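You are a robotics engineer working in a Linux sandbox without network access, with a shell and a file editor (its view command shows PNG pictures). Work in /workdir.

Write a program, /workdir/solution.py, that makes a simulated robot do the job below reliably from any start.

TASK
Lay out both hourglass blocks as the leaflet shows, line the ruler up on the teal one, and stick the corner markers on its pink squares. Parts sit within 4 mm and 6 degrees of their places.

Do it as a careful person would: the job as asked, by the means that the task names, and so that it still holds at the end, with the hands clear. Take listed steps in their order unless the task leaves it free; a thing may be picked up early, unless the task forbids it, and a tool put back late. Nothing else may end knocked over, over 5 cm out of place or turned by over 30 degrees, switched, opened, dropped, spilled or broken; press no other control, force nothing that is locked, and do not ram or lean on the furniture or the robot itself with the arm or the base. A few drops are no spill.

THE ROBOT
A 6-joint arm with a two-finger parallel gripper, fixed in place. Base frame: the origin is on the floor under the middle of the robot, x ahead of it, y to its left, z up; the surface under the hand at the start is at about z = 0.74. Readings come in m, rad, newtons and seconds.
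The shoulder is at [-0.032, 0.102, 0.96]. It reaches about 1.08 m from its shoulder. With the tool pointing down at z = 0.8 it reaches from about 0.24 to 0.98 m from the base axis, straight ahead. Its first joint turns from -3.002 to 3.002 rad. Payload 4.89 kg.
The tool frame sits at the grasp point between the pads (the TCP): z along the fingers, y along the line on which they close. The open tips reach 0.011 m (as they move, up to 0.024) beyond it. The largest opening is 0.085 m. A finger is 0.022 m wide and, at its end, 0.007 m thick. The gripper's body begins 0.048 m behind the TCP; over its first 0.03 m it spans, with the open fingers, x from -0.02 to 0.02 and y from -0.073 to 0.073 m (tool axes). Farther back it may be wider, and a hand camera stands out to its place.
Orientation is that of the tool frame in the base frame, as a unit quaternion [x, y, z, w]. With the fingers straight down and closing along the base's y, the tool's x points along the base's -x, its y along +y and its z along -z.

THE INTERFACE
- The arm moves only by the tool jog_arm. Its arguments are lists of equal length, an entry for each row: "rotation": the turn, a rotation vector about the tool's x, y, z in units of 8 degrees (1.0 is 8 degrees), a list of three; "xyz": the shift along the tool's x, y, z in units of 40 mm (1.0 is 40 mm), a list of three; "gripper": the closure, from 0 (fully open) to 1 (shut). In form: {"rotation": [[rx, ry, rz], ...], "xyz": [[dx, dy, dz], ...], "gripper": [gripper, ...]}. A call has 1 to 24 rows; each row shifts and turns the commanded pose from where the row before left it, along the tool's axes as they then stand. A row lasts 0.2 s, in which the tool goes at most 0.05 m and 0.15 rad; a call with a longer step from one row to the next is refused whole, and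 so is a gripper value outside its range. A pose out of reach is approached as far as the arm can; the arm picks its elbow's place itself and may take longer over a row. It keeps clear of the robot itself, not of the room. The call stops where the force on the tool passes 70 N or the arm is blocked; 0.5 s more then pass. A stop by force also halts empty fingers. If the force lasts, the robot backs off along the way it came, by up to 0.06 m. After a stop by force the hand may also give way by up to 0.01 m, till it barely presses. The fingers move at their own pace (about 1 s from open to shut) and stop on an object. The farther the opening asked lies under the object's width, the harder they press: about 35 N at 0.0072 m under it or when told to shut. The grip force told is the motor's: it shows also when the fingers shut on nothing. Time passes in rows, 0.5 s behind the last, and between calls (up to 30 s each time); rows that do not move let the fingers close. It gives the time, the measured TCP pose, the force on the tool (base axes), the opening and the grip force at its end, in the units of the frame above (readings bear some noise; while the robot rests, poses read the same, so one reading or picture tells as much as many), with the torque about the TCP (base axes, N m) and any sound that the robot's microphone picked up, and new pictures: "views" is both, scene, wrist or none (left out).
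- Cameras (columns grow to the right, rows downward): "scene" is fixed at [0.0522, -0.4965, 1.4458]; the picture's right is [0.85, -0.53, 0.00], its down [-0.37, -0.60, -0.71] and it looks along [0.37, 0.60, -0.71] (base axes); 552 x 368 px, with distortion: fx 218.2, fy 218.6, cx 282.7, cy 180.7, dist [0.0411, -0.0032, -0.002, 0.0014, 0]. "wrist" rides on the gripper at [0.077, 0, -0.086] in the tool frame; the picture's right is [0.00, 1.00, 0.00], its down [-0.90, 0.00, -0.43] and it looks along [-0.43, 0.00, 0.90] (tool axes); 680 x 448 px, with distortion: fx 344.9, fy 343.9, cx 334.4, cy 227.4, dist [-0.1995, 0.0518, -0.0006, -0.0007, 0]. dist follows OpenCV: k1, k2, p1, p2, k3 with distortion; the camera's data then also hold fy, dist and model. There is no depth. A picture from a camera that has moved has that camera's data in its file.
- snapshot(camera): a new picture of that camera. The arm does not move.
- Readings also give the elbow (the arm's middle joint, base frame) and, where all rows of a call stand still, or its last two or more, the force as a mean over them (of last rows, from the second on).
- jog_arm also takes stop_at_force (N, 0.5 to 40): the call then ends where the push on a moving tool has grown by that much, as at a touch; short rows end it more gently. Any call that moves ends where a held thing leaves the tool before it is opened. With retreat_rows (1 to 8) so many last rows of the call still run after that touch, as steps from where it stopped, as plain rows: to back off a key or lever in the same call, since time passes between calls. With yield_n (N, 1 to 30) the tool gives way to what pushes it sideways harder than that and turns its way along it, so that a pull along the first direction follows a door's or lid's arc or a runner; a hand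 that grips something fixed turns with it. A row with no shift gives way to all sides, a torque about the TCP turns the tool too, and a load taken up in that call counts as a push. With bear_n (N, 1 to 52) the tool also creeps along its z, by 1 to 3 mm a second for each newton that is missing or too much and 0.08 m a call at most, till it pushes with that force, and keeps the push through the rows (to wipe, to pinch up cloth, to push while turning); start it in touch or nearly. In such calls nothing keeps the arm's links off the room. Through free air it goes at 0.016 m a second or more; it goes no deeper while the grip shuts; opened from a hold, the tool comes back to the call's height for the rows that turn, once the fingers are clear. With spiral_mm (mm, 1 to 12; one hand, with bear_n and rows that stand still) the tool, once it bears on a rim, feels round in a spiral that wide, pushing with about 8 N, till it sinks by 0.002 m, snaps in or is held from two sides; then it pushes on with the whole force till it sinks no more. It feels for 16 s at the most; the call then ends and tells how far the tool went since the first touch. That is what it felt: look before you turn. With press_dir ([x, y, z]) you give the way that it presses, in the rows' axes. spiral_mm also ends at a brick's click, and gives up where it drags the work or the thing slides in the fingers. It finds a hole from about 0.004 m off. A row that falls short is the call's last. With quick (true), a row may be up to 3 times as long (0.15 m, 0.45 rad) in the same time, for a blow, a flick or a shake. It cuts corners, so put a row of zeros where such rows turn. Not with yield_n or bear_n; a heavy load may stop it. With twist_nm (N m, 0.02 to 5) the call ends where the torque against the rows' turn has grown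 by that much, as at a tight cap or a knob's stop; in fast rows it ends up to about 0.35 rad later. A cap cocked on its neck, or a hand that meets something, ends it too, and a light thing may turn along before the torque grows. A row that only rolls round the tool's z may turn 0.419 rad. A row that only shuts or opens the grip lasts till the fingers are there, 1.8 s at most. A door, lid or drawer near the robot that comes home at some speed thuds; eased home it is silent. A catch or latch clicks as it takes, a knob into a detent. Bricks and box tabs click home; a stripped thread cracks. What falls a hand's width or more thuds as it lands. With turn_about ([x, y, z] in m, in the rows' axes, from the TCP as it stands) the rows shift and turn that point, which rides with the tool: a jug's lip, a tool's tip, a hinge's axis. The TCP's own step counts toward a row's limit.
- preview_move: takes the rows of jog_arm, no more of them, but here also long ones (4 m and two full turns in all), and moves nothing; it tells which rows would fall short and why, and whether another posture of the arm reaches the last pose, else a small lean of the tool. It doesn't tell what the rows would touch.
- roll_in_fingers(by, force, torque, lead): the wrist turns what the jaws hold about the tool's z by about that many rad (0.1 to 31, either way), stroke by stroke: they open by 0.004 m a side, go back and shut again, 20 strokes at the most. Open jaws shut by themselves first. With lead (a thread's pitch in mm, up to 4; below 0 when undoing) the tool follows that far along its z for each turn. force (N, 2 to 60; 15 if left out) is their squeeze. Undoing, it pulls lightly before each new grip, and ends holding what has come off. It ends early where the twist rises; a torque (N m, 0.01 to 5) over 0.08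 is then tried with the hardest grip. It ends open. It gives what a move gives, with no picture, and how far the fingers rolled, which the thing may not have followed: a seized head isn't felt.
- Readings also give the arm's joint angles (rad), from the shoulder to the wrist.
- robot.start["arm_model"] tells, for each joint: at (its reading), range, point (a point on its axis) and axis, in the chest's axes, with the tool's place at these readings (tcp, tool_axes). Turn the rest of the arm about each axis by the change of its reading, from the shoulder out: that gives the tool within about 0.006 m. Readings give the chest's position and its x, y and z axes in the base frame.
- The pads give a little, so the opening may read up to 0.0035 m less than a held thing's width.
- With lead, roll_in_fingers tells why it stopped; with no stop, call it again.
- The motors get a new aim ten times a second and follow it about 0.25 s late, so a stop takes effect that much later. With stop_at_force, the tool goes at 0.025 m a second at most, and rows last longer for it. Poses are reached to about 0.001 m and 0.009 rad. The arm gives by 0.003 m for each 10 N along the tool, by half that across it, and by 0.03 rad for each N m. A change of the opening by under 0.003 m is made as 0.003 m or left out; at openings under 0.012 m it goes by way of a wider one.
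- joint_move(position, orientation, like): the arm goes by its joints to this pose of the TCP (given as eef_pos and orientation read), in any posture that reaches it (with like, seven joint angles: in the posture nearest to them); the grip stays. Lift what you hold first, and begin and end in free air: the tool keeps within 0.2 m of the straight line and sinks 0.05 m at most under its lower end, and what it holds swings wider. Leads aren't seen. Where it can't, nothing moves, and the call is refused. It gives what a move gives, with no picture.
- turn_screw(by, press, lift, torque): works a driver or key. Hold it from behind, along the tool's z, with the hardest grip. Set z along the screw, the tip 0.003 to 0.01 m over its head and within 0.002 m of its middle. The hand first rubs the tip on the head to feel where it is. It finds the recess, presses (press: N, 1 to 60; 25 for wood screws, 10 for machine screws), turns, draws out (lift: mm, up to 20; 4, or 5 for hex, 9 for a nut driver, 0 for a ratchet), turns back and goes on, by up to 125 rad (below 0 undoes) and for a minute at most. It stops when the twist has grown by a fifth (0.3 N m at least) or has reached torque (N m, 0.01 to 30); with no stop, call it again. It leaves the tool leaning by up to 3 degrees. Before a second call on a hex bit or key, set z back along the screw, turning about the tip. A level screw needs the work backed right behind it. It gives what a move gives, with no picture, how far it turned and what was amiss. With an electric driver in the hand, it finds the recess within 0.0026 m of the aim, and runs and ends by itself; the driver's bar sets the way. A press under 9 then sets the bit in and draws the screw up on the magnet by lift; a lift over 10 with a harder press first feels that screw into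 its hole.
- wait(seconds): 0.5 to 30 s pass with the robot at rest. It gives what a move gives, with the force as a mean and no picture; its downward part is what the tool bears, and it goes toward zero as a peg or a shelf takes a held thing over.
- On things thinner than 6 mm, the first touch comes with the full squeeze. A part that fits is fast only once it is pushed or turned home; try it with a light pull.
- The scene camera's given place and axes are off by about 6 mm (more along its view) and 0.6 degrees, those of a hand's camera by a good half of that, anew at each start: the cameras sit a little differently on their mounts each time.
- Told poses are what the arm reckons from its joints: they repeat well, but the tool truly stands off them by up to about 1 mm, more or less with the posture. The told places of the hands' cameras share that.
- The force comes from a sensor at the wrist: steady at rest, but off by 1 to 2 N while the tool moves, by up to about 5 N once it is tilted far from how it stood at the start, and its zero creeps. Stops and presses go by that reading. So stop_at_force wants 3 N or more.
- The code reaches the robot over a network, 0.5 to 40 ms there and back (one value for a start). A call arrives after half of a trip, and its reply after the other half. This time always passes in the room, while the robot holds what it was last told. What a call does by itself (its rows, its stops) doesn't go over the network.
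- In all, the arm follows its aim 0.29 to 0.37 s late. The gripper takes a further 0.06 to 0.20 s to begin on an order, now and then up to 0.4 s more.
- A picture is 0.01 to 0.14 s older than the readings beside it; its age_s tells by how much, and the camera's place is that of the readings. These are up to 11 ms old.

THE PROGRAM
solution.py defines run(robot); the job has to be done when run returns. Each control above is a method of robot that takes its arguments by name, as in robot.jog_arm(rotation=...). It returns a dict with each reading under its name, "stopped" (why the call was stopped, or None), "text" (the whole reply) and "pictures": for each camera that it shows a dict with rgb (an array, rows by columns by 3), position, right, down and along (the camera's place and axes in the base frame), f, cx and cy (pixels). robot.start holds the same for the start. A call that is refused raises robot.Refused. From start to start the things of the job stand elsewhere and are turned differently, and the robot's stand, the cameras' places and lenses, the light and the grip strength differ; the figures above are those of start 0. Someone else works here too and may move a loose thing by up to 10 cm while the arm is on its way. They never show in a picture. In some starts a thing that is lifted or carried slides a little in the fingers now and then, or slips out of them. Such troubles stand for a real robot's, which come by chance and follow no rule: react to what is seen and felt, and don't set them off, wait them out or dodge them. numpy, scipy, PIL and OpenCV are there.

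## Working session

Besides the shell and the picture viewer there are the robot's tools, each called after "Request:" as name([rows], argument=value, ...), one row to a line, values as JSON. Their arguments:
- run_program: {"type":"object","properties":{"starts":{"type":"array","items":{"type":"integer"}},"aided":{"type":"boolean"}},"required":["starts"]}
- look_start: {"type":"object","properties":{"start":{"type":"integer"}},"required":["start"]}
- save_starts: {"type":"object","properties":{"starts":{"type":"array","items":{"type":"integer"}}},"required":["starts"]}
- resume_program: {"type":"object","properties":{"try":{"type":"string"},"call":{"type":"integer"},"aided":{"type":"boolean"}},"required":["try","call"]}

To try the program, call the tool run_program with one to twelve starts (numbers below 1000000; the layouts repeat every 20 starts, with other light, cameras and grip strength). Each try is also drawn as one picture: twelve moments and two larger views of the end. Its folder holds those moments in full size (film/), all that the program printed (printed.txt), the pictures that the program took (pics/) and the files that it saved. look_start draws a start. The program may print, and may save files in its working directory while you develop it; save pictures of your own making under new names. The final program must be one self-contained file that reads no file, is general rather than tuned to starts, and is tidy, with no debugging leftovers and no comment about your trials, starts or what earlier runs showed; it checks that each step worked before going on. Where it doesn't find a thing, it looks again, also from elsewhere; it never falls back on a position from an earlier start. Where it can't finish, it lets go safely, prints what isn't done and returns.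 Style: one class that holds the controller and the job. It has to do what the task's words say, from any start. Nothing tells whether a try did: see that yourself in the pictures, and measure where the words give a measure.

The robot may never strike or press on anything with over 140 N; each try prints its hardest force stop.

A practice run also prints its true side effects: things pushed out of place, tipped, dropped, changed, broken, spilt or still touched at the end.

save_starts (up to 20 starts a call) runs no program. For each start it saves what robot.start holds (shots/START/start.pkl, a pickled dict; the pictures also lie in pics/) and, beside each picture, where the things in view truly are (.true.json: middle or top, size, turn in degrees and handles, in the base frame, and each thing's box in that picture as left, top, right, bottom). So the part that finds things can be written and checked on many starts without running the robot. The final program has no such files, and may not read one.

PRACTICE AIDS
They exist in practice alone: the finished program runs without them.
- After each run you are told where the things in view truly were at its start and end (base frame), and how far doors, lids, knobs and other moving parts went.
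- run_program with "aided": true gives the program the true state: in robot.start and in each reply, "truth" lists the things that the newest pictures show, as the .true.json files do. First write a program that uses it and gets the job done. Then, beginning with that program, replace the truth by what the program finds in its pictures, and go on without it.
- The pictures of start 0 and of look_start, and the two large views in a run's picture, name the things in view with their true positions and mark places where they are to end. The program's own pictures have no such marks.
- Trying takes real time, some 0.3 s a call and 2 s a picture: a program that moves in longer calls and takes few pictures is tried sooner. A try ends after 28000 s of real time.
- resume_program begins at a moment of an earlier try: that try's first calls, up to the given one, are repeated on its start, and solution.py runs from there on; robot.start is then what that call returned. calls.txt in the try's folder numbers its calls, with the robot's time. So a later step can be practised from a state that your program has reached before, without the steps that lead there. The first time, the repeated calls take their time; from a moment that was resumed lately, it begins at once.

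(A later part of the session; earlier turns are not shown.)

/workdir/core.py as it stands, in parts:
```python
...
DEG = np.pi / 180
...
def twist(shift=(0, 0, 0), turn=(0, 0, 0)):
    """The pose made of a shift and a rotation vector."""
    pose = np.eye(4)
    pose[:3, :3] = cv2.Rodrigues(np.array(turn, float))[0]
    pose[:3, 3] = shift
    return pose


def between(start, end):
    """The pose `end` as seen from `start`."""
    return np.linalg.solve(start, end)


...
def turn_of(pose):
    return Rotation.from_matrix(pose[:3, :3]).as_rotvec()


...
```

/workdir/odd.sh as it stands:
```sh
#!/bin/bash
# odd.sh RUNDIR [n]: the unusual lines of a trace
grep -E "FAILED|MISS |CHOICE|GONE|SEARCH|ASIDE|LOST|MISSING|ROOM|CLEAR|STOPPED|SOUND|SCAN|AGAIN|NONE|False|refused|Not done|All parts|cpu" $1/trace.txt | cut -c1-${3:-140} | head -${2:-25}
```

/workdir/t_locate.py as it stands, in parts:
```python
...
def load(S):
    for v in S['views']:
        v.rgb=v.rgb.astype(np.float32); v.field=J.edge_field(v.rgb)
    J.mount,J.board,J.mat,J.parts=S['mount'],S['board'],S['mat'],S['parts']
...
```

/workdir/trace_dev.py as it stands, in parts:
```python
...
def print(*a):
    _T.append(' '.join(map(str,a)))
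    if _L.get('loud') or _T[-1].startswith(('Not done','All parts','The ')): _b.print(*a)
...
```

Request:
run_program(starts=[320,321,322,323,324,325,326,327,328,329])

```text
start 320: the program ran to its end; ended at 590 s after 459 calls; force stops 0; side effects: none; picture: runs/018_start320/film.png
truly, at the start (base frame, m): gridded layout board middle [0.573, 0.322, 0.756], turned -45.0 degrees; white triangle patch middle [0.43, 0.494, 0.752], turned 45.0 degrees; navy triangle patch middle [0.169, 0.478, 0.752], turned 117.0 degrees; white triangle patch middle [0.731, -0.08, 0.752], turned 57.0 degrees; navy triangle patch middle [0.395, 0.21, 0.752], turned -69.0 degrees; teal triangle patch middle [0.364, 0.56, 0.752], turned 45.0 degrees; white triangle patch middle [0.653, 0.038, 0.752], turned -152.0 degrees; teal triangle patch middle [0.31, 0.36, 0.752], turned 104.0 degrees; white triangle patch middle [0.506, 0.134, 0.752], turned -108.0 degrees; knobbed square ruler middle [0.834, 0.111, 0.761], turned 76.0 degrees; white corner marker middle [0.35, 0.462, 0.752], turned 117.0 degrees; white corner marker middle [0.377, 0.658, 0.752], turned -144.0 degrees; white corner marker middle [0.28, 0.632, 0.749], turned -45.0 degrees
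truly, at the end (base frame, m): gridded layout board middle [0.574, 0.322, 0.756], turned -45.0 degrees; white triangle patch middle [0.648, 0.267, 0.764], turned -135.0 degrees; navy triangle patch middle [0.538, 0.376, 0.764], turned -135.0 degrees; white triangle patch middle [0.606, 0.308, 0.764], turned 45.0 degrees; navy triangle patch middle [0.496, 0.417, 0.764], turned 45.0 degrees; teal triangle patch middle [0.606, 0.267, 0.764], turned 135.0 degrees; white triangle patch middle [0.537, 0.418, 0.764], turned -45.0 degrees; teal triangle patch middle [0.647, 0.308, 0.764], turned -45.0 degrees; white triangle patch middle [0.496, 0.376, 0.764], turned 135.0 degrees; knobbed square ruler middle [0.626, 0.261, 0.781], turned -45.0 degrees; white corner marker middle [0.546, 0.273, 0.775], turned 136.0 degrees; white corner marker middle [0.707, 0.274, 0.775], turned -134.0 degrees; white corner marker middle [0.626, 0.193, 0.775], turned -135.0 degrees; brown project board middle [0.535, 0.283, 0.744], turned -45.0 degrees; hourglass blocks leaflet middle [0.735, 0.512, 0.873], turned -45.0 degrees
All parts are in their places.

start 321: the program ran to its end; ended at 542 s after 419 calls; force stops 0; side effects: none; picture: runs/018_start321/film.png
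truly, at the start (base frame, m): gridded layout board middle [0.498, 0.254, 0.756], turned -46.0 degrees; white triangle patch middle [0.354, 0.441, 0.752], turned 59.0 degrees; navy triangle patch middle [0.176, 0.406, 0.752], turned -136.0 degrees; white triangle patch middle [0.678, -0.131, 0.752], turned -44.0 degrees; navy triangle patch middle [0.308, 0.237, 0.752], turned -58.0 degrees; teal triangle patch middle [0.292, 0.495, 0.752], turned 44.0 degrees; white triangle patch middle [0.558, -0.042, 0.752], turned -125.0 degrees; teal triangle patch middle [0.241, 0.339, 0.752], turned -136.0 degrees; white triangle patch middle [0.387, 0.099, 0.752], turned 114.0 degrees; knobbed square ruler middle [0.778, -0.016, 0.761], turned -44.0 degrees; white corner marker middle [0.216, 0.237, 0.751], turned -176.0 degrees; white corner marker middle [0.079, 0.427, 0.752], turned 131.0 degrees; brown project board middle [0.459, 0.216, 0.744], turned -46.0 degrees; hourglass blocks leaflet middle [0.645, 0.461, 0.873], turned -54.0 degrees
truly, at the end (base frame, m): gridded layout board middle [0.499, 0.255, 0.756], turned -46.0 degrees; white triangle patch middle [0.571, 0.199, 0.764], turned -136.0 degrees; navy triangle patch middle [0.463, 0.31, 0.764], turned -136.0 degrees; white triangle patch middle [0.422, 0.31, 0.764], turned 134.0 degrees; navy triangle patch middle [0.423, 0.352, 0.764], turned 44.0 degrees; teal triangle patch middle [0.53, 0.199, 0.764], turned 134.0 degrees; white triangle patch middle [0.53, 0.24, 0.764], turned 44.0 degrees; teal triangle patch middle [0.572, 0.239, 0.764], turned -46.0 degrees; white triangle patch middle [0.463, 0.351, 0.764], turned -46.0 degrees; knobbed square ruler middle [0.551, 0.193, 0.781], turned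 -46.0 degrees; white corner marker middle [0.631, 0.205, 0.775], turned -136.0 degrees; white corner marker middle [0.55, 0.125, 0.775], turned 44.0 degrees; white corner marker middle [0.471, 0.206, 0.775], turned -136.0 degrees; brown project board middle [0.459, 0.216, 0.744], turned -46.0 degrees; hourglass blocks leaflet middle [0.645, 0.461, 0.873], turned -54.0 degrees
All parts are in their places.

start 322: the program ran to its end; ended at 554 s after 438 calls; force stops 0; side effects: none; picture: runs/018_start322/film.png
truly, at the start (base frame, m): gridded layout board middle [0.636, 0.26, 0.756], turned -44.0 degrees; white triangle patch middle [0.49, 0.43, 0.752], turned 46.0 degrees; navy triangle patch middle [0.37, 0.462, 0.752], turned -136.0 degrees; white triangle patch middle [0.815, -0.12, 0.752], turned 76.0 degrees; navy triangle patch middle [0.461, 0.161, 0.752], turned -151.0 degrees; teal triangle patch middle [0.414, 0.578, 0.752], turned 121.0 degrees; white triangle patch middle [0.681, -0.026, 0.752], turned -158.0 degrees; teal triangle patch middle [0.378, 0.305, 0.752], turned -49.0 degrees; white triangle patch middle [0.578, 0.071, 0.752], turned 162.0 degrees; knobbed square ruler middle [0.922, 0.058, 0.761], turned 75.0 degrees; white corner marker middle [0.478, 0.514, 0.752], turned 94.0 degrees; white corner marker middle [0.267, 0.439, 0.752], turned 63.0 degrees; hourglass blocks leaflet middle [0.785, 0.459, 0.873], turned -44.0 degrees; brown project board middle [0.598, 0.221, 0.744], turned -44.0 degrees
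truly, at the end (base frame, m): gridded layout board middle [0.636, 0.261, 0.756], turned -44.0 degrees; white triangle patch middle [0.711, 0.207, 0.764], turned -134.0 degrees; navy triangle patch middle [0.557, 0.355, 0.764], turned 46.0 degrees; white triangle patch middle [0.669, 0.247, 0.764], turned 46.0 degrees; navy triangle patch middle [0.6, 0.314, 0.764], turned -134.0 degrees; teal triangle patch middle [0.67, 0.206, 0.764], turned 136.0 degrees; white triangle patch middle [0.599, 0.356, 0.764], turned -44.0 degrees; teal triangle patch middle [0.71, 0.249, 0.764], turned -44.0 degrees; white triangle patch middle [0.558, 0.314, 0.764], turned 136.0 degrees; knobbed square ruler middle [0.69, 0.2, 0.781], turned -44.0 degrees; white corner marker middle [0.77, 0.214, 0.775], turned 137.0 degrees; white corner marker middle [0.692, 0.133, 0.775], turned 137.0 degrees; white corner marker middle [0.608, 0.212, 0.775], turned 46.0 degrees; brown project board middle [0.598, 0.221, 0.744], turned -44.0 degrees; hourglass blocks leaflet middle [0.785, 0.459, 0.873], turned -44.0 degrees
All parts are in their places.

start 323: the program ran to its end; ended at 1732 s after 1425 calls; force stops 0; side effects: none; picture: runs/018_start323/film.png
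truly, at the start (base frame, m): gridded layout board middle [0.68, 0.286, 0.756], turned -45.0 degrees; white triangle patch middle [0.536, 0.458, 0.752], turned 45.0 degrees; navy triangle patch middle [0.355, 0.434, 0.752], turned -135.0 degrees; white triangle patch middle [0.873, -0.096, 0.752], turned -75.0 degrees; navy triangle patch middle [0.51, 0.186, 0.752], turned -64.0 degrees; teal triangle patch middle [0.458, 0.649, 0.752], turned 110.0 degrees; white triangle patch middle [0.762, -0.023, 0.752], turned -158.0 degrees; teal triangle patch middle [0.405, 0.277, 0.752], turned 101.0 degrees; white triangle patch middle [0.625, 0.112, 0.752], turned -45.0 degrees; knobbed square ruler middle [0.976, 0.143, 0.761], turned -47.0 degrees; white corner marker middle [0.319, 0.517, 0.752], turned -32.0 degrees; white corner marker middle [0.267, 0.387, 0.748], turned -127.0 degrees; white corner marker middle [0.25, 0.422, 0.752], turned 127.0 degrees
truly, at the end (base frame, m): gridded layout board middle [0.68, 0.287, 0.756], turned -45.0 degrees; white triangle patch middle [0.753, 0.232, 0.764], turned -135.0 degrees; navy triangle patch middle [0.643, 0.341, 0.764], turned -135.0 degrees; white triangle patch middle [0.602, 0.341, 0.764], turned 135.0 degrees; navy triangle patch middle [0.602, 0.383, 0.764], turned 45.0 degrees; teal triangle patch middle [0.712, 0.231, 0.764], turned 135.0 degrees; white triangle patch middle [0.643, 0.383, 0.764], turned -45.0 degrees; teal triangle patch middle [0.753, 0.273, 0.764], turned -45.0 degrees; white triangle patch middle [0.712, 0.273, 0.764], turned 45.0 degrees; knobbed square ruler middle [0.976, 0.143, 0.761], turned -47.0 degrees; white corner marker middle [0.319, 0.517, 0.752], turned -32.0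 degrees; white corner marker middle [0.267, 0.387, 0.748], turned -127.0 degrees; white corner marker middle [0.25, 0.422, 0.752], turned 127.0 degrees; brown project board middle [0.641, 0.248, 0.744], turned -45.0 degrees; hourglass blocks leaflet middle [0.843, 0.471, 0.873], turned -40.0 degrees
Not done: the ruler, corner marker 1, corner marker 2, corner marker 3.

start 324: the program ran to its end; ended at 517 s after 400 calls; force stops 0; side effects: none; picture: runs/018_start324/film.png
truly, at the start (base frame, m): gridded layout board middle [0.644, 0.251, 0.756], turned -45.0 degrees; white triangle patch middle [0.5, 0.423, 0.752], turned 45.0 degrees; navy triangle patch middle [0.236, 0.394, 0.752], turned -66.0 degrees; white triangle patch middle [0.798, -0.134, 0.752], turned 174.0 degrees; navy triangle patch middle [0.434, 0.163, 0.752], turned 137.0 degrees; teal triangle patch middle [0.425, 0.536, 0.752], turned -53.0 degrees; white triangle patch middle [0.661, -0.04, 0.752], turned 94.0 degrees; teal triangle patch middle [0.386, 0.333, 0.752], turned -135.0 degrees; white triangle patch middle [0.59, 0.077, 0.752], turned -45.0 degrees; knobbed square ruler middle [0.943, 0.038, 0.761], turned 25.0 degrees; white corner marker middle [0.445, 0.264, 0.752], turned -176.0 degrees; brown project board middle [0.605, 0.212, 0.744], turned -45.0 degrees
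truly, at the end (base frame, m): gridded layout board middle [0.644, 0.252, 0.756], turned -45.0 degrees; white triangle patch middle [0.567, 0.305, 0.764], turned 135.0 degrees; navy triangle patch middle [0.608, 0.305, 0.764], turned -135.0 degrees; white triangle patch middle [0.608, 0.348, 0.764], turned -45.0 degrees; navy triangle patch middle [0.567, 0.347, 0.764], turned 45.0 degrees; teal triangle patch middle [0.677, 0.196, 0.764], turned 135.0 degrees; white triangle patch middle [0.718, 0.196, 0.764], turned -135.0 degrees; teal triangle patch middle [0.718, 0.238, 0.764], turned -45.0 degrees; white triangle patch middle [0.677, 0.238, 0.764], turned 45.0 degrees; knobbed square ruler middle [0.697, 0.191, 0.781], turned -45.0 degrees; white corner marker middle [0.616, 0.204, 0.775], turned -135.0 degrees; white corner marker middle [0.778, 0.203, 0.775], turned 44.0 degrees; white corner marker middle [0.696, 0.122, 0.775], turned -46.0 degrees; brown project board middle [0.605, 0.212, 0.744], turned -45.0 degrees; hourglass blocks leaflet middle [0.841, 0.43, 0.873], turned -32.0 degrees
All parts are in their places.

start 325: the program ran to its end; ended at 517 s after 397 calls; force stops 0; side effects: none; picture: runs/018_start325/film.png
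truly, at the start (base frame, m): gridded layout board middle [0.538, 0.216, 0.756], turned -45.0 degrees; white triangle patch middle [0.394, 0.388, 0.752], turned 45.0 degrees; navy triangle patch middle [0.196, 0.454, 0.752], turned 106.0 degrees; white triangle patch middle [0.713, -0.179, 0.752], turned 156.0 degrees; navy triangle patch middle [0.371, 0.154, 0.752], turned -45.0 degrees; teal triangle patch middle [0.371, 0.514, 0.752], turned -126.0 degrees; white triangle patch middle [0.563, -0.045, 0.752], turned -112.0 degrees; teal triangle patch middle [0.261, 0.263, 0.752], turned -27.0 degrees; white triangle patch middle [0.484, 0.041, 0.752], turned -45.0 degrees; knobbed square ruler middle [0.834, 0.03, 0.761], turned 152.0 degrees; white corner marker middle [0.13, 0.337, 0.752], turned 40.0 degrees; white corner marker middle [0.303, 0.547, 0.752], turned 54.0 degrees; white corner marker middle [0.244, 0.513, 0.752], turned 67.0 degrees
truly, at the end (base frame, m): gridded layout board middle [0.538, 0.216, 0.756], turned -45.0 degrees; white triangle patch middle [0.612, 0.161, 0.764], turned -135.0 degrees; navy triangle patch middle [0.461, 0.312, 0.764], turned 45.0 degrees; white triangle patch middle [0.461, 0.27, 0.764], turned 135.0 degrees; navy triangle patch middle [0.503, 0.271, 0.764], turned -135.0 degrees; teal triangle patch middle [0.612, 0.202, 0.764], turned -45.0 degrees; white triangle patch middle [0.57, 0.203, 0.764], turned 45.0 degrees; teal triangle patch middle [0.57, 0.161, 0.764], turned 135.0 degrees; white triangle patch middle [0.501, 0.312, 0.764], turned -45.0 degrees; knobbed square ruler middle [0.592, 0.154, 0.781], turned -45.0 degrees; white corner marker middle [0.592, 0.087, 0.775], turned -45.0 degrees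; white corner marker middle [0.672, 0.166, 0.775], turned 45.0 degrees; white corner marker middle [0.511, 0.166, 0.775], turned 44.0 degrees; brown project board middle [0.499, 0.177, 0.744], turned -45.0 degrees; hourglass blocks leaflet middle [0.681, 0.441, 0.873], turned -47.0 degrees
All parts are in their places.

start 326: the program ran to its end; ended at 555 s after 433 calls; force stops 0; side effects: none; picture: runs/018_start326/film.png
truly, at the start (base frame, m): gridded layout board middle [0.573, 0.18, 0.756], turned -45.0 degrees; white triangle patch middle [0.43, 0.352, 0.752], turned 45.0 degrees; navy triangle patch middle [0.231, 0.459, 0.749], turned -140.0 degrees; white triangle patch middle [0.765, -0.166, 0.752], turned -43.0 degrees; navy triangle patch middle [0.43, 0.112, 0.752], turned -50.0 degrees; teal triangle patch middle [0.364, 0.418, 0.752], turned 45.0 degrees; white triangle patch middle [0.635, -0.079, 0.752], turned -135.0 degrees; teal triangle patch middle [0.29, 0.155, 0.75], turned 14.0 degrees; white triangle patch middle [0.523, -0.038, 0.752], turned 90.0 degrees; knobbed square ruler middle [0.846, 0.002, 0.761], turned 136.0 degrees; white corner marker middle [0.351, 0.536, 0.752], turned 124.0 degrees; white corner marker middle [0.166, 0.376, 0.749], turned 134.0 degrees; white corner marker middle [0.238, 0.225, 0.752], turned -52.0 degrees
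truly, at the end (base frame, m): gridded layout board middle [0.574, 0.181, 0.756], turned -45.0 degrees; white triangle patch middle [0.606, 0.167, 0.764], turned 45.0 degrees; navy triangle patch middle [0.538, 0.235, 0.764], turned -135.0 degrees; white triangle patch middle [0.496, 0.235, 0.764], turned 135.0 degrees; navy triangle patch middle [0.497, 0.276, 0.764], turned 45.0 degrees; teal triangle patch middle [0.606, 0.125, 0.764], turned 135.0 degrees; white triangle patch middle [0.537, 0.277, 0.764], turned -45.0 degrees; teal triangle patch middle [0.648, 0.167, 0.764], turned -45.0 degrees; white triangle patch middle [0.647, 0.126, 0.764], turned -135.0 degrees; knobbed square ruler middle [0.626, 0.119, 0.781], turned -45.0 degrees; white corner marker middle [0.545, 0.132, 0.775], turned 134.0 degrees; white corner marker middle [0.707, 0.132, 0.775], turned 44.0 degrees; white corner marker middle [0.626, 0.052, 0.775], turned -136.0 degrees; brown project board middle [0.535, 0.142, 0.744], turned -45.0 degrees; hourglass blocks leaflet middle [0.718, 0.36, 0.873], turned -49.0 degrees
All parts are in their places.

start 327: the program ran to its end; ended at 509 s after 403 calls; force stops 0; side effects: none; picture: runs/018_start327/film.png
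truly, at the start (base frame, m): gridded layout board middle [0.538, 0.357, 0.756], turned -45.0 degrees; white triangle patch middle [0.394, 0.529, 0.752], turned 45.0 degrees; navy triangle patch middle [0.195, 0.487, 0.752], turned 57.0 degrees; white triangle patch middle [0.754, -0.031, 0.751], turned -33.0 degrees; navy triangle patch middle [0.373, 0.289, 0.752], turned 171.0 degrees; teal triangle patch middle [0.333, 0.571, 0.752], turned 45.0 degrees; white triangle patch middle [0.629, -0.051, 0.749], turned -43.0 degrees; teal triangle patch middle [0.28, 0.439, 0.752], turned -135.0 degrees; white triangle patch middle [0.474, 0.168, 0.752], turned -49.0 degrees; knobbed square ruler middle [0.844, 0.145, 0.761], turned -10.0 degrees; white corner marker middle [0.282, 0.671, 0.752], turned -149.0 degrees; white corner marker middle [0.325, 0.371, 0.752], turned -20.0 degrees; white corner marker middle [0.379, 0.667, 0.75], turned -152.0 degrees; brown project board middle [0.499, 0.318, 0.744], turned -45.0 degrees
truly, at the end (base frame, m): gridded layout board middle [0.538, 0.358, 0.756], turned -45.0 degrees; white triangle patch middle [0.461, 0.411, 0.764], turned 135.0 degrees; navy triangle patch middle [0.461, 0.454, 0.764], turned 45.0 degrees; white triangle patch middle [0.502, 0.453, 0.764], turned -45.0 degrees; navy triangle patch middle [0.502, 0.412, 0.764], turned -135.0 degrees; teal triangle patch middle [0.611, 0.344, 0.764], turned -45.0 degrees; white triangle patch middle [0.612, 0.302, 0.764], turned -135.0 degrees; teal triangle patch middle [0.571, 0.302, 0.764], turned 135.0 degrees; white triangle patch middle [0.571, 0.344, 0.764], turned 45.0 degrees; knobbed square ruler middle [0.592, 0.296, 0.781], turned -45.0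 degrees; white corner marker middle [0.511, 0.309, 0.775], turned -135.0 degrees; white corner marker middle [0.672, 0.309, 0.775], turned -45.0 degrees; white corner marker middle [0.59, 0.228, 0.775], turned -135.0 degrees; brown project board middle [0.499, 0.318, 0.744], turned -45.0 degrees; hourglass blocks leaflet middle [0.724, 0.532, 0.873], turned -51.0 degrees
All parts are in their places.

start 328: the program ran to its end; ended at 496 s after 400 calls; force stops 0; side effects: none; picture: runs/018_start328/film.png
truly, at the start (base frame, m): gridded layout board middle [0.569, 0.254, 0.756], turned -44.0 degrees; white triangle patch middle [0.423, 0.425, 0.752], turned 46.0 degrees; navy triangle patch middle [0.182, 0.363, 0.752], turned -35.0 degrees; white triangle patch middle [0.738, -0.125, 0.752], turned -88.0 degrees; navy triangle patch middle [0.349, 0.217, 0.752], turned 152.0 degrees; teal triangle patch middle [0.421, 0.531, 0.752], turned 50.0 degrees; white triangle patch middle [0.594, -0.047, 0.752], turned 3.0 degrees; teal triangle patch middle [0.281, 0.311, 0.752], turned 42.0 degrees; white triangle patch middle [0.469, 0.107, 0.752], turned 99.0 degrees; knobbed square ruler middle [0.836, 0.038, 0.761], turned -26.0 degrees; white corner marker middle [0.255, 0.411, 0.752], turned -97.0 degrees; white corner marker middle [0.337, 0.43, 0.752], turned 44.0 degrees; white corner marker middle [0.321, 0.509, 0.752], turned -63.0 degrees; brown project board middle [0.531, 0.215, 0.744], turned -44.0 degrees
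truly, at the end (base frame, m): gridded layout board middle [0.569, 0.255, 0.756], turned -44.0 degrees; white triangle patch middle [0.643, 0.2, 0.764], turned -135.0 degrees; navy triangle patch middle [0.491, 0.35, 0.764], turned 46.0 degrees; white triangle patch middle [0.602, 0.242, 0.764], turned 46.0 degrees; navy triangle patch middle [0.533, 0.308, 0.764], turned -134.0 degrees; teal triangle patch middle [0.643, 0.241, 0.764], turned -45.0 degrees; white triangle patch middle [0.532, 0.35, 0.764], turned -44.0 degrees; teal triangle patch middle [0.602, 0.2, 0.764], turned 136.0 degrees; white triangle patch middle [0.491, 0.308, 0.764], turned 136.0 degrees; knobbed square ruler middle [0.622, 0.194, 0.781], turned -44.0 degrees; white corner marker middle [0.703, 0.209, 0.775], turned -135.0 degrees; white corner marker middle [0.624, 0.126, 0.775], turned -44.0 degrees; white corner marker middle [0.541, 0.205, 0.775], turned -44.0 degrees; brown project board middle [0.531, 0.215, 0.744], turned -44.0 degrees; hourglass blocks leaflet middle [0.753, 0.435, 0.873], turned -53.0 degrees
All parts are in their places.

start 329: the program ran to its end; ended at 626 s after 472 calls; force stops 0; side effects: none; picture: runs/018_start329/film.png
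truly, at the start (base frame, m): gridded layout board middle [0.529, 0.156, 0.756], turned -45.0 degrees; white triangle patch middle [0.387, 0.329, 0.752], turned 45.0 degrees; navy triangle patch middle [0.179, 0.305, 0.752], turned 102.0 degrees; white triangle patch middle [0.689, -0.237, 0.752], turned -129.0 degrees; navy triangle patch middle [0.347, 0.126, 0.752], turned 125.0 degrees; teal triangle patch middle [0.321, 0.395, 0.752], turned 45.0 degrees; white triangle patch middle [0.606, -0.126, 0.752], turned 48.0 degrees; teal triangle patch middle [0.264, 0.214, 0.752], turned 65.0 degrees; white triangle patch middle [0.431, -0.049, 0.752], turned 17.0 degrees; knobbed square ruler middle [0.742, -0.042, 0.761], turned -45.0 degrees; brown project board middle [0.49, 0.117, 0.744], turned -45.0 degrees; hourglass blocks leaflet middle [0.76, 0.268, 0.873], turned -45.0 degrees
truly, at the end (base frame, m): gridded layout board middle [0.529, 0.156, 0.756], turned -45.0 degrees; white triangle patch middle [0.602, 0.1, 0.764], turned -135.0 degrees; navy triangle patch middle [0.453, 0.252, 0.764], turned 45.0 degrees; white triangle patch middle [0.561, 0.142, 0.764], turned 45.0 degrees; navy triangle patch middle [0.494, 0.211, 0.764], turned -135.0 degrees; teal triangle patch middle [0.561, 0.1, 0.764], turned 134.0 degrees; white triangle patch middle [0.452, 0.21, 0.764], turned 134.0 degrees; teal triangle patch middle [0.603, 0.142, 0.764], turned -46.0 degrees; white triangle patch middle [0.494, 0.252, 0.764], turned -45.0 degrees; knobbed square ruler middle [0.581, 0.093, 0.781], turned -45.0 degrees; white corner marker middle [0.663, 0.106, 0.775], turned 135.0 degrees; white corner marker middle [0.5, 0.107, 0.775], turned -135.0 degrees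; white corner marker middle [0.582, 0.026, 0.775], turned 135.0 degrees; brown project board middle [0.49, 0.117, 0.744], turned -45.0 degrees; hourglass blocks leaflet middle [0.76, 0.268, 0.873], turned -45.0 degrees
All parts are in their places.
```

```bash
cd /workdir; awk '$1>=360 || /short/' runs/018_start323/trace.txt | cut -c1-170 | awk '/short/{n++; if(n>6) next} {print}' | head -50; for d in runs/018_start32[^3]; do echo == $d; ./odd.sh $d 12 120; done
```

```text
   short  row 4 (row 4: joint 3 at its end (1 is at the shoulder); short by 0.008 m and 0.0 rad; no clear posture reaches 
   STOPPED 75 stopped in row 7: the held thing left the tool; the commanded pose is now the measured one [0.1, 0.1, 0.3]
 364 #284 inspect 4:-0.3,0.3,-0.2 5:-1.1,-0.3,-0.4 6:13.5,-11.4,-0.3 B(679.6 287.5 759.8 y-45.0 t0.0)
 374 #289 slide True [-1.5 17.6]
 376 #292 inspect 4:-0.4,0.4,-0.3 5:-1.1,-0.1,-0.4 6:-0.0,0.3,-0.2 B(679.6 287.2 759.8 y-45.0 t0.0)
 381 #298 sight teal patch (458.1 649.5 747.8 y109.8 t0.0)
 394 #306 pick True (457.9 649.5 747.8 y109.8 t0.0) w 55.3 in hand (-0.2 -0.1 -21.9 y179.9 t0.2)
 398 #308 see_held True (0.4 0.1 -21.9 y-179.9 t0.6) sup 1.00
 402 #311 lower True dz -0.1
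 409 #316 inspect 4:-0.4,0.4,-0.3 5:-1.3,-0.1,-0.3 6:-0.0,0.2,-0.2 7:-0.5,-24.4,-0.0 B(679.5 287.4 759.8 y-45.0 t0.0)
 420 #321 slide True [17.6 16.9]
 422 #324 inspect 4:-0.3,0.2,-0.2 5:-1.1,-0.2,-0.3 6:-0.0,0.4,-0.2 7:0.9,-0.2,0.1 B(679.7 287.5 759.8 y-45.0 t0.0)
   short  row 5, 6, 7 (row 5: joint 3 at its end (1 is at the shoulder); short by 0.043 m and 0.105 rad; no clear posture 
   short  row 6, 7 (row 6: joint 3 at its end (1 is at the shoulder); short by 0.008 m and 0.017 rad; no clear posture rea
   short  row 2, 3, 4 (row 2: joint 3 at its end (1 is at the shoulder); short by 0.01 m and 0.07 rad; no clear posture re
   short  row 3 (row 3: joint 3 at its end (1 is at the shoulder); short by 0.012 m and 0.087 rad; no clear posture reache
 426 #334 sight pink ruler (975.2 142.5 747.5 y-47.0 t5.2)
   short  row 4, 5, 6, 7 (row 4: joint 3 at its end (1 is at the shoulder); short by 0.007 m and 0.07 rad; no clear postur
 426 #336 first_in_reach CHOICE turn 90 lean -5 gap 8 off 0 w 22
 431 #337 follow MISS [ -4.6 -12.1  30.9]
 432 #339 follow MISS [ -4.6 -11.8  30.6]
 432 #339 pick FAILED (975.3 142.5 747.4 y-47.0 t5.2) w 38.0
 435 #343 follow MISS [ -4.1 -16.7  30.7]
 437 #347 follow MISS [-12.1 -19.5  26.2]
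 437 #348 sight pink ruler (975.4 142.4 747.1 y-47.0 t5.1)
 437 #355 first_in_reach CHOICE turn 90 lean -20 gap 8 off 0 w 22
 442 #356 follow MISS [ -5.4 -10.2  30.1]
 443 #358 follow MISS [-5.5 -9.5 30.3]
 443 #358 pick FAILED (975.1 142.4 747.7 y-47.0 t5.3) w 38.0
 447 #360 follow MISS [19.7 12.7 45.2]
 452 #364 follow MISS [-23.   -9.3  22. ]
 459 #367 follow MISS [57.8 44.1 67.7]
 464 #370 follow MISS [27.8 15.6 50.4]
 464 #371 scan SCAN p-r[311,107,0] w-m[-419,-92,1]
 468 #373 follow MISS [60.4 36.6 68.3]
 468 #374 scan SCAN p-r[311,107,0] w-m[-419,-92,1]
 473 #376 follow MISS [41.5 60.  59.8]
 473 #377 scan SCAN p-r[311,107,0] w-m[-422,-92,-2]
 478 #379 follow MISS [70.2 79.8 76.9]
 478 #380 scan SCAN p-r[311,107,0] w-m[-418,-92,3]
 481 #383 follow MISS [89.8 57.6 84.6]
 481 #384 scan SCAN p-r[311,107,0] w-m[-418,-92,3]
 486 #386 follow MISS [10.6 36.2 42. ]
 486 #387 scan SCAN p-r[311,107,0] w-m[-418,-92,3]
 490 #389 follow MISS [-18.2  10.   24.8]
 490 #390 scan SCAN p-r[311,107,0] w-m[-418,-92,3]
 494 #392 follow MISS [-36.9  -9.1  13.9]
 494 #393 scan SCAN p-r[311,107,0] w-m[-418,-92,3]
 498 #397 follow MISS [-21.8 -28.1  21.1]
 498 #398 scan SCAN p-r[311,107,0] w-m[-418,-92,3]
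== runs/018_start320
 144 #111 lower FAILED dz 3.2
   STOPPED 112 stopped in row 12: the held thing left the tool; the commanded pose is now the measured one [-0.7, 0.3, 0
 147 #112 hover FAILED
 147 #112 set_aside ASIDE
 149 #115 scan SCAN w-p[-223,24,-3] w-p[84,-184,-1] t-p[-214,-157,-2] w-m[-257,-55,1] p-r[332,32,1] w-p[396,-175,-2] t-p
 154 #118 scan SCAN w-p[-223,24,-3] w-p[84,-184,-1] t-p[-214,-157,-2] w-m[-257,-55,1] p-r[332,32,1] w-p[396,-175,-2] t-p
   STOPPED 227 stopped in row 24: the held thing left the tool; the commanded pose is now the measured one [0.2, 0.1, 1.
 295 #227 hover FAILED
 302 #233 scan SCAN w-p[-223,24,-3] w-m[-257,-55,1] p-r[332,32,1] t-p[-317,25,-2] w-m[-379,104,-1] w-m[-427,16,0] t-p[78
   STOPPED 278 stopped in row 7: the held thing left the tool; the commanded pose is now the measured one [0.0, 0.1, -0.
 357 #278 hover FAILED
 362 #284 scan SCAN w-m[-261,-59,-5] p-r[332,32,1] t-p[-318,22,-4] w-m[-379,104,-1] w-m[-427,16,0] w-p[-168,18,-1]
== runs/018_start321
 422 #330 first_in_reach CHOICE turn 23 lean 31 gap 8 off 0 w 25
 444 #342 set_aside ASIDE
All parts are in their places.
cpu 34 s, pictures 83
== runs/018_start322
  41 #36 pick FAILED (369.1 462.5 748.5 y-135.3 t0.0) w 71.2
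  45 #42 sight navy patch GONE
  48 #45 scan SCAN w-p[-222,23,-4] t-p[-214,-148,-7] w-p[230,-175,1] w-p[88,-178,-2] n-p[-57,-192,-3] p-r[346,53,0] w-p[
All parts are in their places.
cpu 35 s, pictures 90
== runs/018_start324
 212 #164 pick FAILED (589.0 76.2 747.5 y-45.2 t0.0) w 71.1
 217 #170 sight white patch GONE
 221 #173 scan SCAN t-p[-239,-126,-4] w-p[222,-193,-6] w-m[-147,-133,-1] p-r[362,62,0] t-p[-357,48,-7] w-m[-397,-31,0] w
All parts are in their places.
cpu 34 s, pictures 85
== runs/018_start325
All parts are in their places.
cpu 27 s, pictures 79
== runs/018_start326
 254 #205 first_in_reach CHOICE turn 0 lean 24 gap 8 off 0 w 55
 278 #220 set_aside ASIDE
 369 #293 sight teal patch GONE
 373 #296 scan SCAN w-m[-268,-211,-1] p-r[321,70,0] t-p[-317,17,-3] w-m[-411,92,-2] w-m[-427,-154,-1]
All parts are in their places.
cpu 39 s, pictures 85
== runs/018_start327
 421 #335 first_in_reach CHOICE turn 0 lean -30 gap 8 off 0 w 19
 444 #349 set_aside ASIDE
 449 #356 first_in_reach CHOICE turn 0 lean 5 gap 8 off 0 w 19
All parts are in their places.
cpu 37 s, pictures 82
== runs/018_start328
All parts are in their places.
cpu 28 s, pictures 80
== runs/018_start329
  20 #18 calibrate False (529.3 150.0 760.0 y-44.8 t0.0) mount [0. 0. 0.]
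  23 #21 board_in BOARD SEARCH (529.2 147.7 767.2 y-45.4 t0.0)
  64 #54 pick FAILED (347.6 125.9 747.4 y125.8 t0.0) w 71.3
 153 #125 sight navy patch GONE
 157 #128 scan SCAN w-p[-223,23,-2] w-p[254,-145,2] t-p[-229,-147,-1] p-r[290,11,1] w-p[391,-164,-1] t-p[-318,22,-1] w-m
 555 #420 scan SCAN 
 563 #423 scan SCAN w-m[-371,105,0]
 586 #438 see_held FAILED (0.2 -0.3 -25.2 y-22.6 t0.2) sup 0.32
 594 #443 set_aside ASIDE
All parts are in their places.
cpu 55 s, pictures 103
```

```bash
cd /workdir && python3 - <<'E'
import pickle,numpy as np
np.set_printoptions(precision=3,suppress=True,linewidth=200)
st,L=pickle.load(open('runs/018_start323/log.pkl','rb'))
for n in list(range(324,346))+[356,360,367,400,600,1424]:
    k,kw,o=L[n-1]
    if k=='snapshot': continue
    if k=='preview_move': print(n,'PREV',len(kw['xyz']),o['text'][:330].replace('\n',' | ')); continue
    print(n,len(kw['xyz']),np.array(o['eef_pos']),np.array(o['joint angles']),np.array(o['elbow']),o['ft_force'],o['stopped'])
print(L[336][2]['text'])
print(st['arm_model']['range'], st['joint angles'])
E
```

```text
325 PREV 7 would fall short: row 5, 6, 7 (row 5: joint 3 at its end (1 is at the shoulder); short by 0.043 m and 0.105 rad; no clear posture reaches the last pose from here)
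326 PREV 7 would fall short: row 6, 7 (row 6: joint 3 at its end (1 is at the shoulder); short by 0.008 m and 0.017 rad; no clear posture reaches the last pose from here; it does with the tool turned by [0.367, -0.367, 0.0] rad about the base axes)
327 PREV 7 every row is in reach
328 8 [0.963 0.129 0.893] [-0.003  1.07   0.     0.632  1.876  1.574  0.003] [0.433 0.005 1.164] [-0.4, 0.2, -1.4] None
330 PREV 4 would fall short: row 2, 3, 4 (row 2: joint 3 at its end (1 is at the shoulder); short by 0.01 m and 0.07 rad; no clear posture reaches the last pose from here)
331 PREV 3 would fall short: row 3 (row 3: joint 3 at its end (1 is at the shoulder); short by 0.012 m and 0.087 rad; no clear posture reaches the last pose from here; it does with the tool turned by [0.367, -0.349, -0.122] rad about the base axes)
332 PREV 3 every row is in reach
333 4 [0.964 0.08  0.884] [-0.159  1.056  0.     0.702  1.871  1.201 -0.164] [ 0.426 -0.051  1.17 ] [0.7, 1.2, -2.5] None
335 PREV 8 would fall short: row 4, 5, 6, 7 (row 4: joint 3 at its end (1 is at the shoulder); short by 0.007 m and 0.07 rad; no clear posture reaches the last pose from here; it does with the tool turned by [0.349, -0.384, 0.0] rad about the base axes)
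336 PREV 8 every row is in reach
337 9 [0.971 0.119 0.839] [-0.038  1.374  0.     0.101  1.47   1.487 -0.632] [ 0.477 -0.009  1.043] [0.6, 0.6, -1.1] None
339 2 [0.971 0.119 0.834] [-0.038  1.363  0.     0.138  1.496  1.485 -0.632] [ 0.476 -0.009  1.048] [-0.2, 0.7, -1.0] None
340 PREV 6 would fall short: row 1, 2, 3, 4, 5, 6 (row 1: joint 3 at its end (1 is at the shoulder); short by 0.013 m and 0.105 rad; no clear posture reaches the last pose from here)
341 PREV 6 would fall short: row 2, 3, 4, 5, 6 (row 2: joint 3 at its end (1 is at the shoulder); short by 0.016 m and 0.122 rad; no clear posture reaches the last pose from here; it does with the tool turned by [0.314, -0.419, -0.035] rad about the base axes)
342 PREV 6 every row is in reach
343 8 [0.958 0.114 0.924] [-0.04   1.026  0.     0.634  1.827  1.51   0.138] [ 0.424 -0.007  1.18 ] [0.5, 0.4, -2.0] None
345 PREV 4 would fall short: row 2, 3, 4 (row 2: joint 3 at its end (1 is at the shoulder); short by 0.006 m and 0.035 rad; no clear posture reaches the last pose from here; it does with the tool turned by [-0.105, -0.471, -0.209] rad about the base axes)
356 9 [0.961 0.112 0.836] [-0.089  1.059  0.     0.822  2.077  1.33  -0.649] [ 0.43  -0.026  1.168] [0.6, 0.6, -1.9] None
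360 14 [0.661 0.261 1.163] [ 0.201  0.475  0.     0.894  1.22   1.562 -0.431] [0.249 0.046 1.338] [0.0, 0.3, -0.7] None
367 17 [0.473 0.519 1.185] [0.668 0.485 0.    0.824 1.183 1.497 0.028] [0.211 0.128 1.336] [0.2, 0.3, 0.4] None
400 PREV 2 every row is in reach
600 PREV 7 every row is in reach
1424 2 [0.973 0.102 0.828] [-0.105  1.086  0.     0.808  2.119  1.312 -0.653] [ 0.435 -0.032  1.158] [1.1, 1.1, -2.3] None
time: 431.1
eef_pos: [0.9709, 0.1189, 0.8391]
orientation: [-0.292, 0.955, 0.041, 0.011]
ft_force: [0.6, 0.6, -1.1]
wrist_torque: [-0.07, 0.06, 0.0]
grip_width: 0.038
finger_force: 0.0
joint angles: [-0.038, 1.374, 0.0, 0.101, 1.47, 1.487, -0.632]
elbow: [0.4771, -0.0089, 1.043]
out of reach, approached as far as the arm can: row 6 (row 6: joint 3 at its end (1 is at the shoulder); short by 0.006 m and 0.052 rad)
joints allow a turn about the tool's z of: [3.665, -2.269]
chest position: [0.0, 0.0, 0.9601]
chest axes: [[1.0, 0.0001, 0.0], [-0.0001, 1.0, 0.0], [0.0, 0.0, 1.0]]
[[-2.96706, 2.96706], [-1.65806, 1.95477], [0.0, 0.0], [0.03491, 2.86234], [-1.15192, 4.76475], [-2.96706, 2.96706], [-3.05433, 3.05433]] [-0.599, -0.232, 0.0, 2.072, 1.84, 1.571, -0.599]
```

View /workdir/runs/018_start323/film.png

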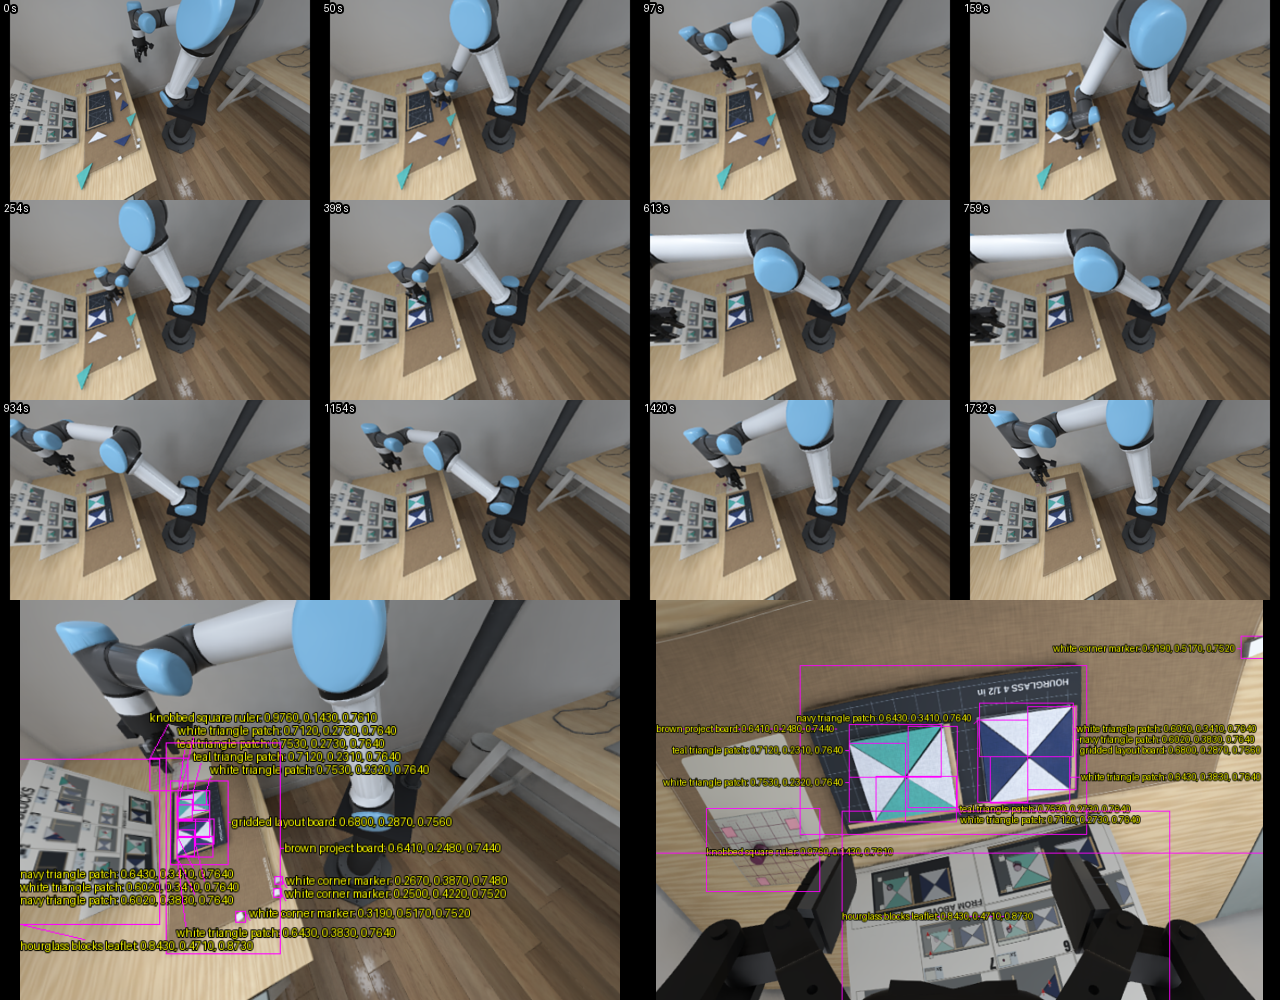

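```bash
cd /workdir && cat > t_miss.py <<'E'
import pickle,sys,glob
from core import *
np.set_printoptions(precision=2,suppress=True,linewidth=200)
def tool(o): return twist(o['eef_pos'],Rotation.from_quat(o['orientation']).as_rotvec())
for d in sys.argv[1:]:
    st,L=pickle.load(open(d+'/log.pkl','rb')); aim=tool(st); M=[]; short=[]
    for n,(k,kw,o) in enumerate(L,1):
        if k!='jog_arm': continue
        P=[aim]
        for x,r in zip(kw['xyz'],kw['rotation']): P.append(P[-1]@twist(np.array(x)*0.04,np.array(r)*8*DEG))
        h=tool(o); aim=P[-1]
        if 'out of reach' in o['text']:
            short.append(n); e=[np.linalg.norm(between(p,h)[:3,3])*1000 for p in P]
            if len(short)<3: print('  short',n,np.array(e))
            aim=h; continue
        if o['stopped']: aim=h; continue
        if 'bear_n' in kw: aim[2,3]=h[2,3]-0.0015; continue
        e=between(aim,h); M.append((np.linalg.norm(e[:3,3])*1000,np.linalg.norm(turn_of(e))/DEG,n))
    M=np.array(M); print(d,'mm',np.percentile(M[:,0],[50,90,99,100]),'deg',np.percentile(M[:,1],[50,90,99,100]),len(short))
    if short: print(M[M[:,2]>short[0]][:6].T)
E
python3 t_miss.py runs/018_start32* runs/016_*
```

```text
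runs/018_start320 mm [0.75 1.25 1.69 1.72] deg [0.21 0.36 0.49 0.58] 0
runs/018_start321 mm [0.58 1.34 2.24 2.55] deg [0.22 0.4  0.52 0.59] 0
runs/018_start322 mm [0.66 1.63 2.26 2.44] deg [0.23 0.36 0.5  0.6 ] 0
  short 337 [60.52 49.47 38.43 27.41 16.44  5.8   6.47 17.17 33.45 33.45]
runs/018_start323 mm [ 3.4  14.52 19.91 23.09] deg [0.53 1.67 1.9  2.27] 1
[[  0.32   0.75   0.45   0.47   0.66   1.58]
 [  0.14   0.32   0.52   0.44   0.2    0.3 ]
 [339.   343.   347.   356.   358.   360.  ]]
runs/018_start324 mm [0.62 1.57 2.73 3.12] deg [0.23 0.4  0.57 0.65] 0
runs/018_start325 mm [0.92 1.76 2.59 2.66] deg [0.26 0.39 0.59 0.72] 0
runs/018_start326 mm [0.88 1.55 2.09 2.22] deg [0.22 0.4  0.55 0.6 ] 0
runs/018_start327 mm [0.66 1.22 1.69 1.96] deg [0.21 0.35 0.46 0.48] 0
runs/018_start328 mm [0.8  1.42 1.73 1.88] deg [0.25 0.4  0.52 0.58] 0
runs/018_start329 mm [0.79 1.86 2.9  3.09] deg [0.23 0.42 0.54 0.68] 0
runs/016_start1 mm [0.58 1.03 1.46 2.01] deg [0.21 0.34 0.44 0.52] 0
runs/016_start208 mm [0.66 1.13 1.49 1.6 ] deg [0.21 0.35 0.45 0.48] 0
runs/016_start211 mm [0.67 1.24 1.68 2.1 ] deg [0.23 0.38 0.51 0.62] 0
runs/016_start214 mm [0.69 1.47 2.29 2.46] deg [0.23 0.36 0.55 0.76] 0
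runs/016_start6 mm [0.75 1.25 1.67 1.77] deg [0.23 0.37 0.53 0.55] 0
```

```bash
cd /workdir && python3 - <<'E'
import pickle,glob,re,collections
C=collections.Counter()
for d in sorted(glob.glob('runs/01[2-8]_*')):
    try: st,L=pickle.load(open(d+'/log.pkl','rb'))
    except Exception: continue
    for n,(k,kw,o) in enumerate(L,1):
        if k!='jog_arm': continue
        for l in o['text'].split('\n'):
            key=re.sub(r'[-\d.]+','#',l)[:110]
            if not re.match(r'(time|eef_pos|orientation|ft_force|wrist_t|grip_w|finger_f|joint ang|elbow|chest|joints allow)',l): C[key]+=1
for k,v in C.most_common(25): print(v,k)
from core import *
def tool(o): return twist(o['eef_pos'],Rotation.from_quat(o['orientation']).as_rotvec())
st,L=pickle.load(open('runs/018_start323/log.pkl','rb')); aim=tool(L[336][2]); c=0
for n,(k,kw,o) in list(enumerate(L,1))[337:]:
    if k!='jog_arm': continue
    for x,r in zip(kw['xyz'],kw['rotation']): aim=aim@twist(np.array(x)*0.04,np.array(r)*8*DEG)
    e=np.linalg.norm(between(aim,tool(o))[:3,3])*1000
    if c%12==0 and c<130: print(n,round(e,1),round(np.linalg.norm(turn_of(between(aim,tool(o))))/DEG,2),o['stopped'])
    c+=1
print(L[336][2].keys())
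E
```

```text
913 mean force: [#, #, #]
725 stopped in row #: the force on the tool changed by as much as was asked; the commanded pose now lies on the ro
280 stops so far: #, the hardest at # N
18 stopped in row #: the held thing left the tool; the commanded pose is now the measured one
5 out of reach, approached as far as the arm can: row # (row #: the arm would meet the robot's body; short by # 
3 out of reach, approached as far as the arm can: row # (row #: joint # at its end (# is at the shoulder); short
1 stopped in row #: the force on the tool passed its limit at # N (the readings are from after the stop); the co
339 0.3 0.14 None
383 2.7 0.43 None
430 0.7 0.42 None
472 1.3 0.34 None
513 2.4 0.3 None
558 3.4 0.35 None
601 2.9 0.33 None
640 4.4 0.65 None
682 4.3 0.69 None
726 4.5 0.87 None
762 6.1 0.87 None
dict_keys(['stopped', 'text', 'time', 'eef_pos', 'orientation', 'ft_force', 'wrist_torque', 'grip_width', 'finger_force', 'joint angles', 'elbow', 'out of reach, approached as far as the arm can', "joints allow a turn about the tool's z of", 'chest position', 'chest axes', 'pictures'])
```

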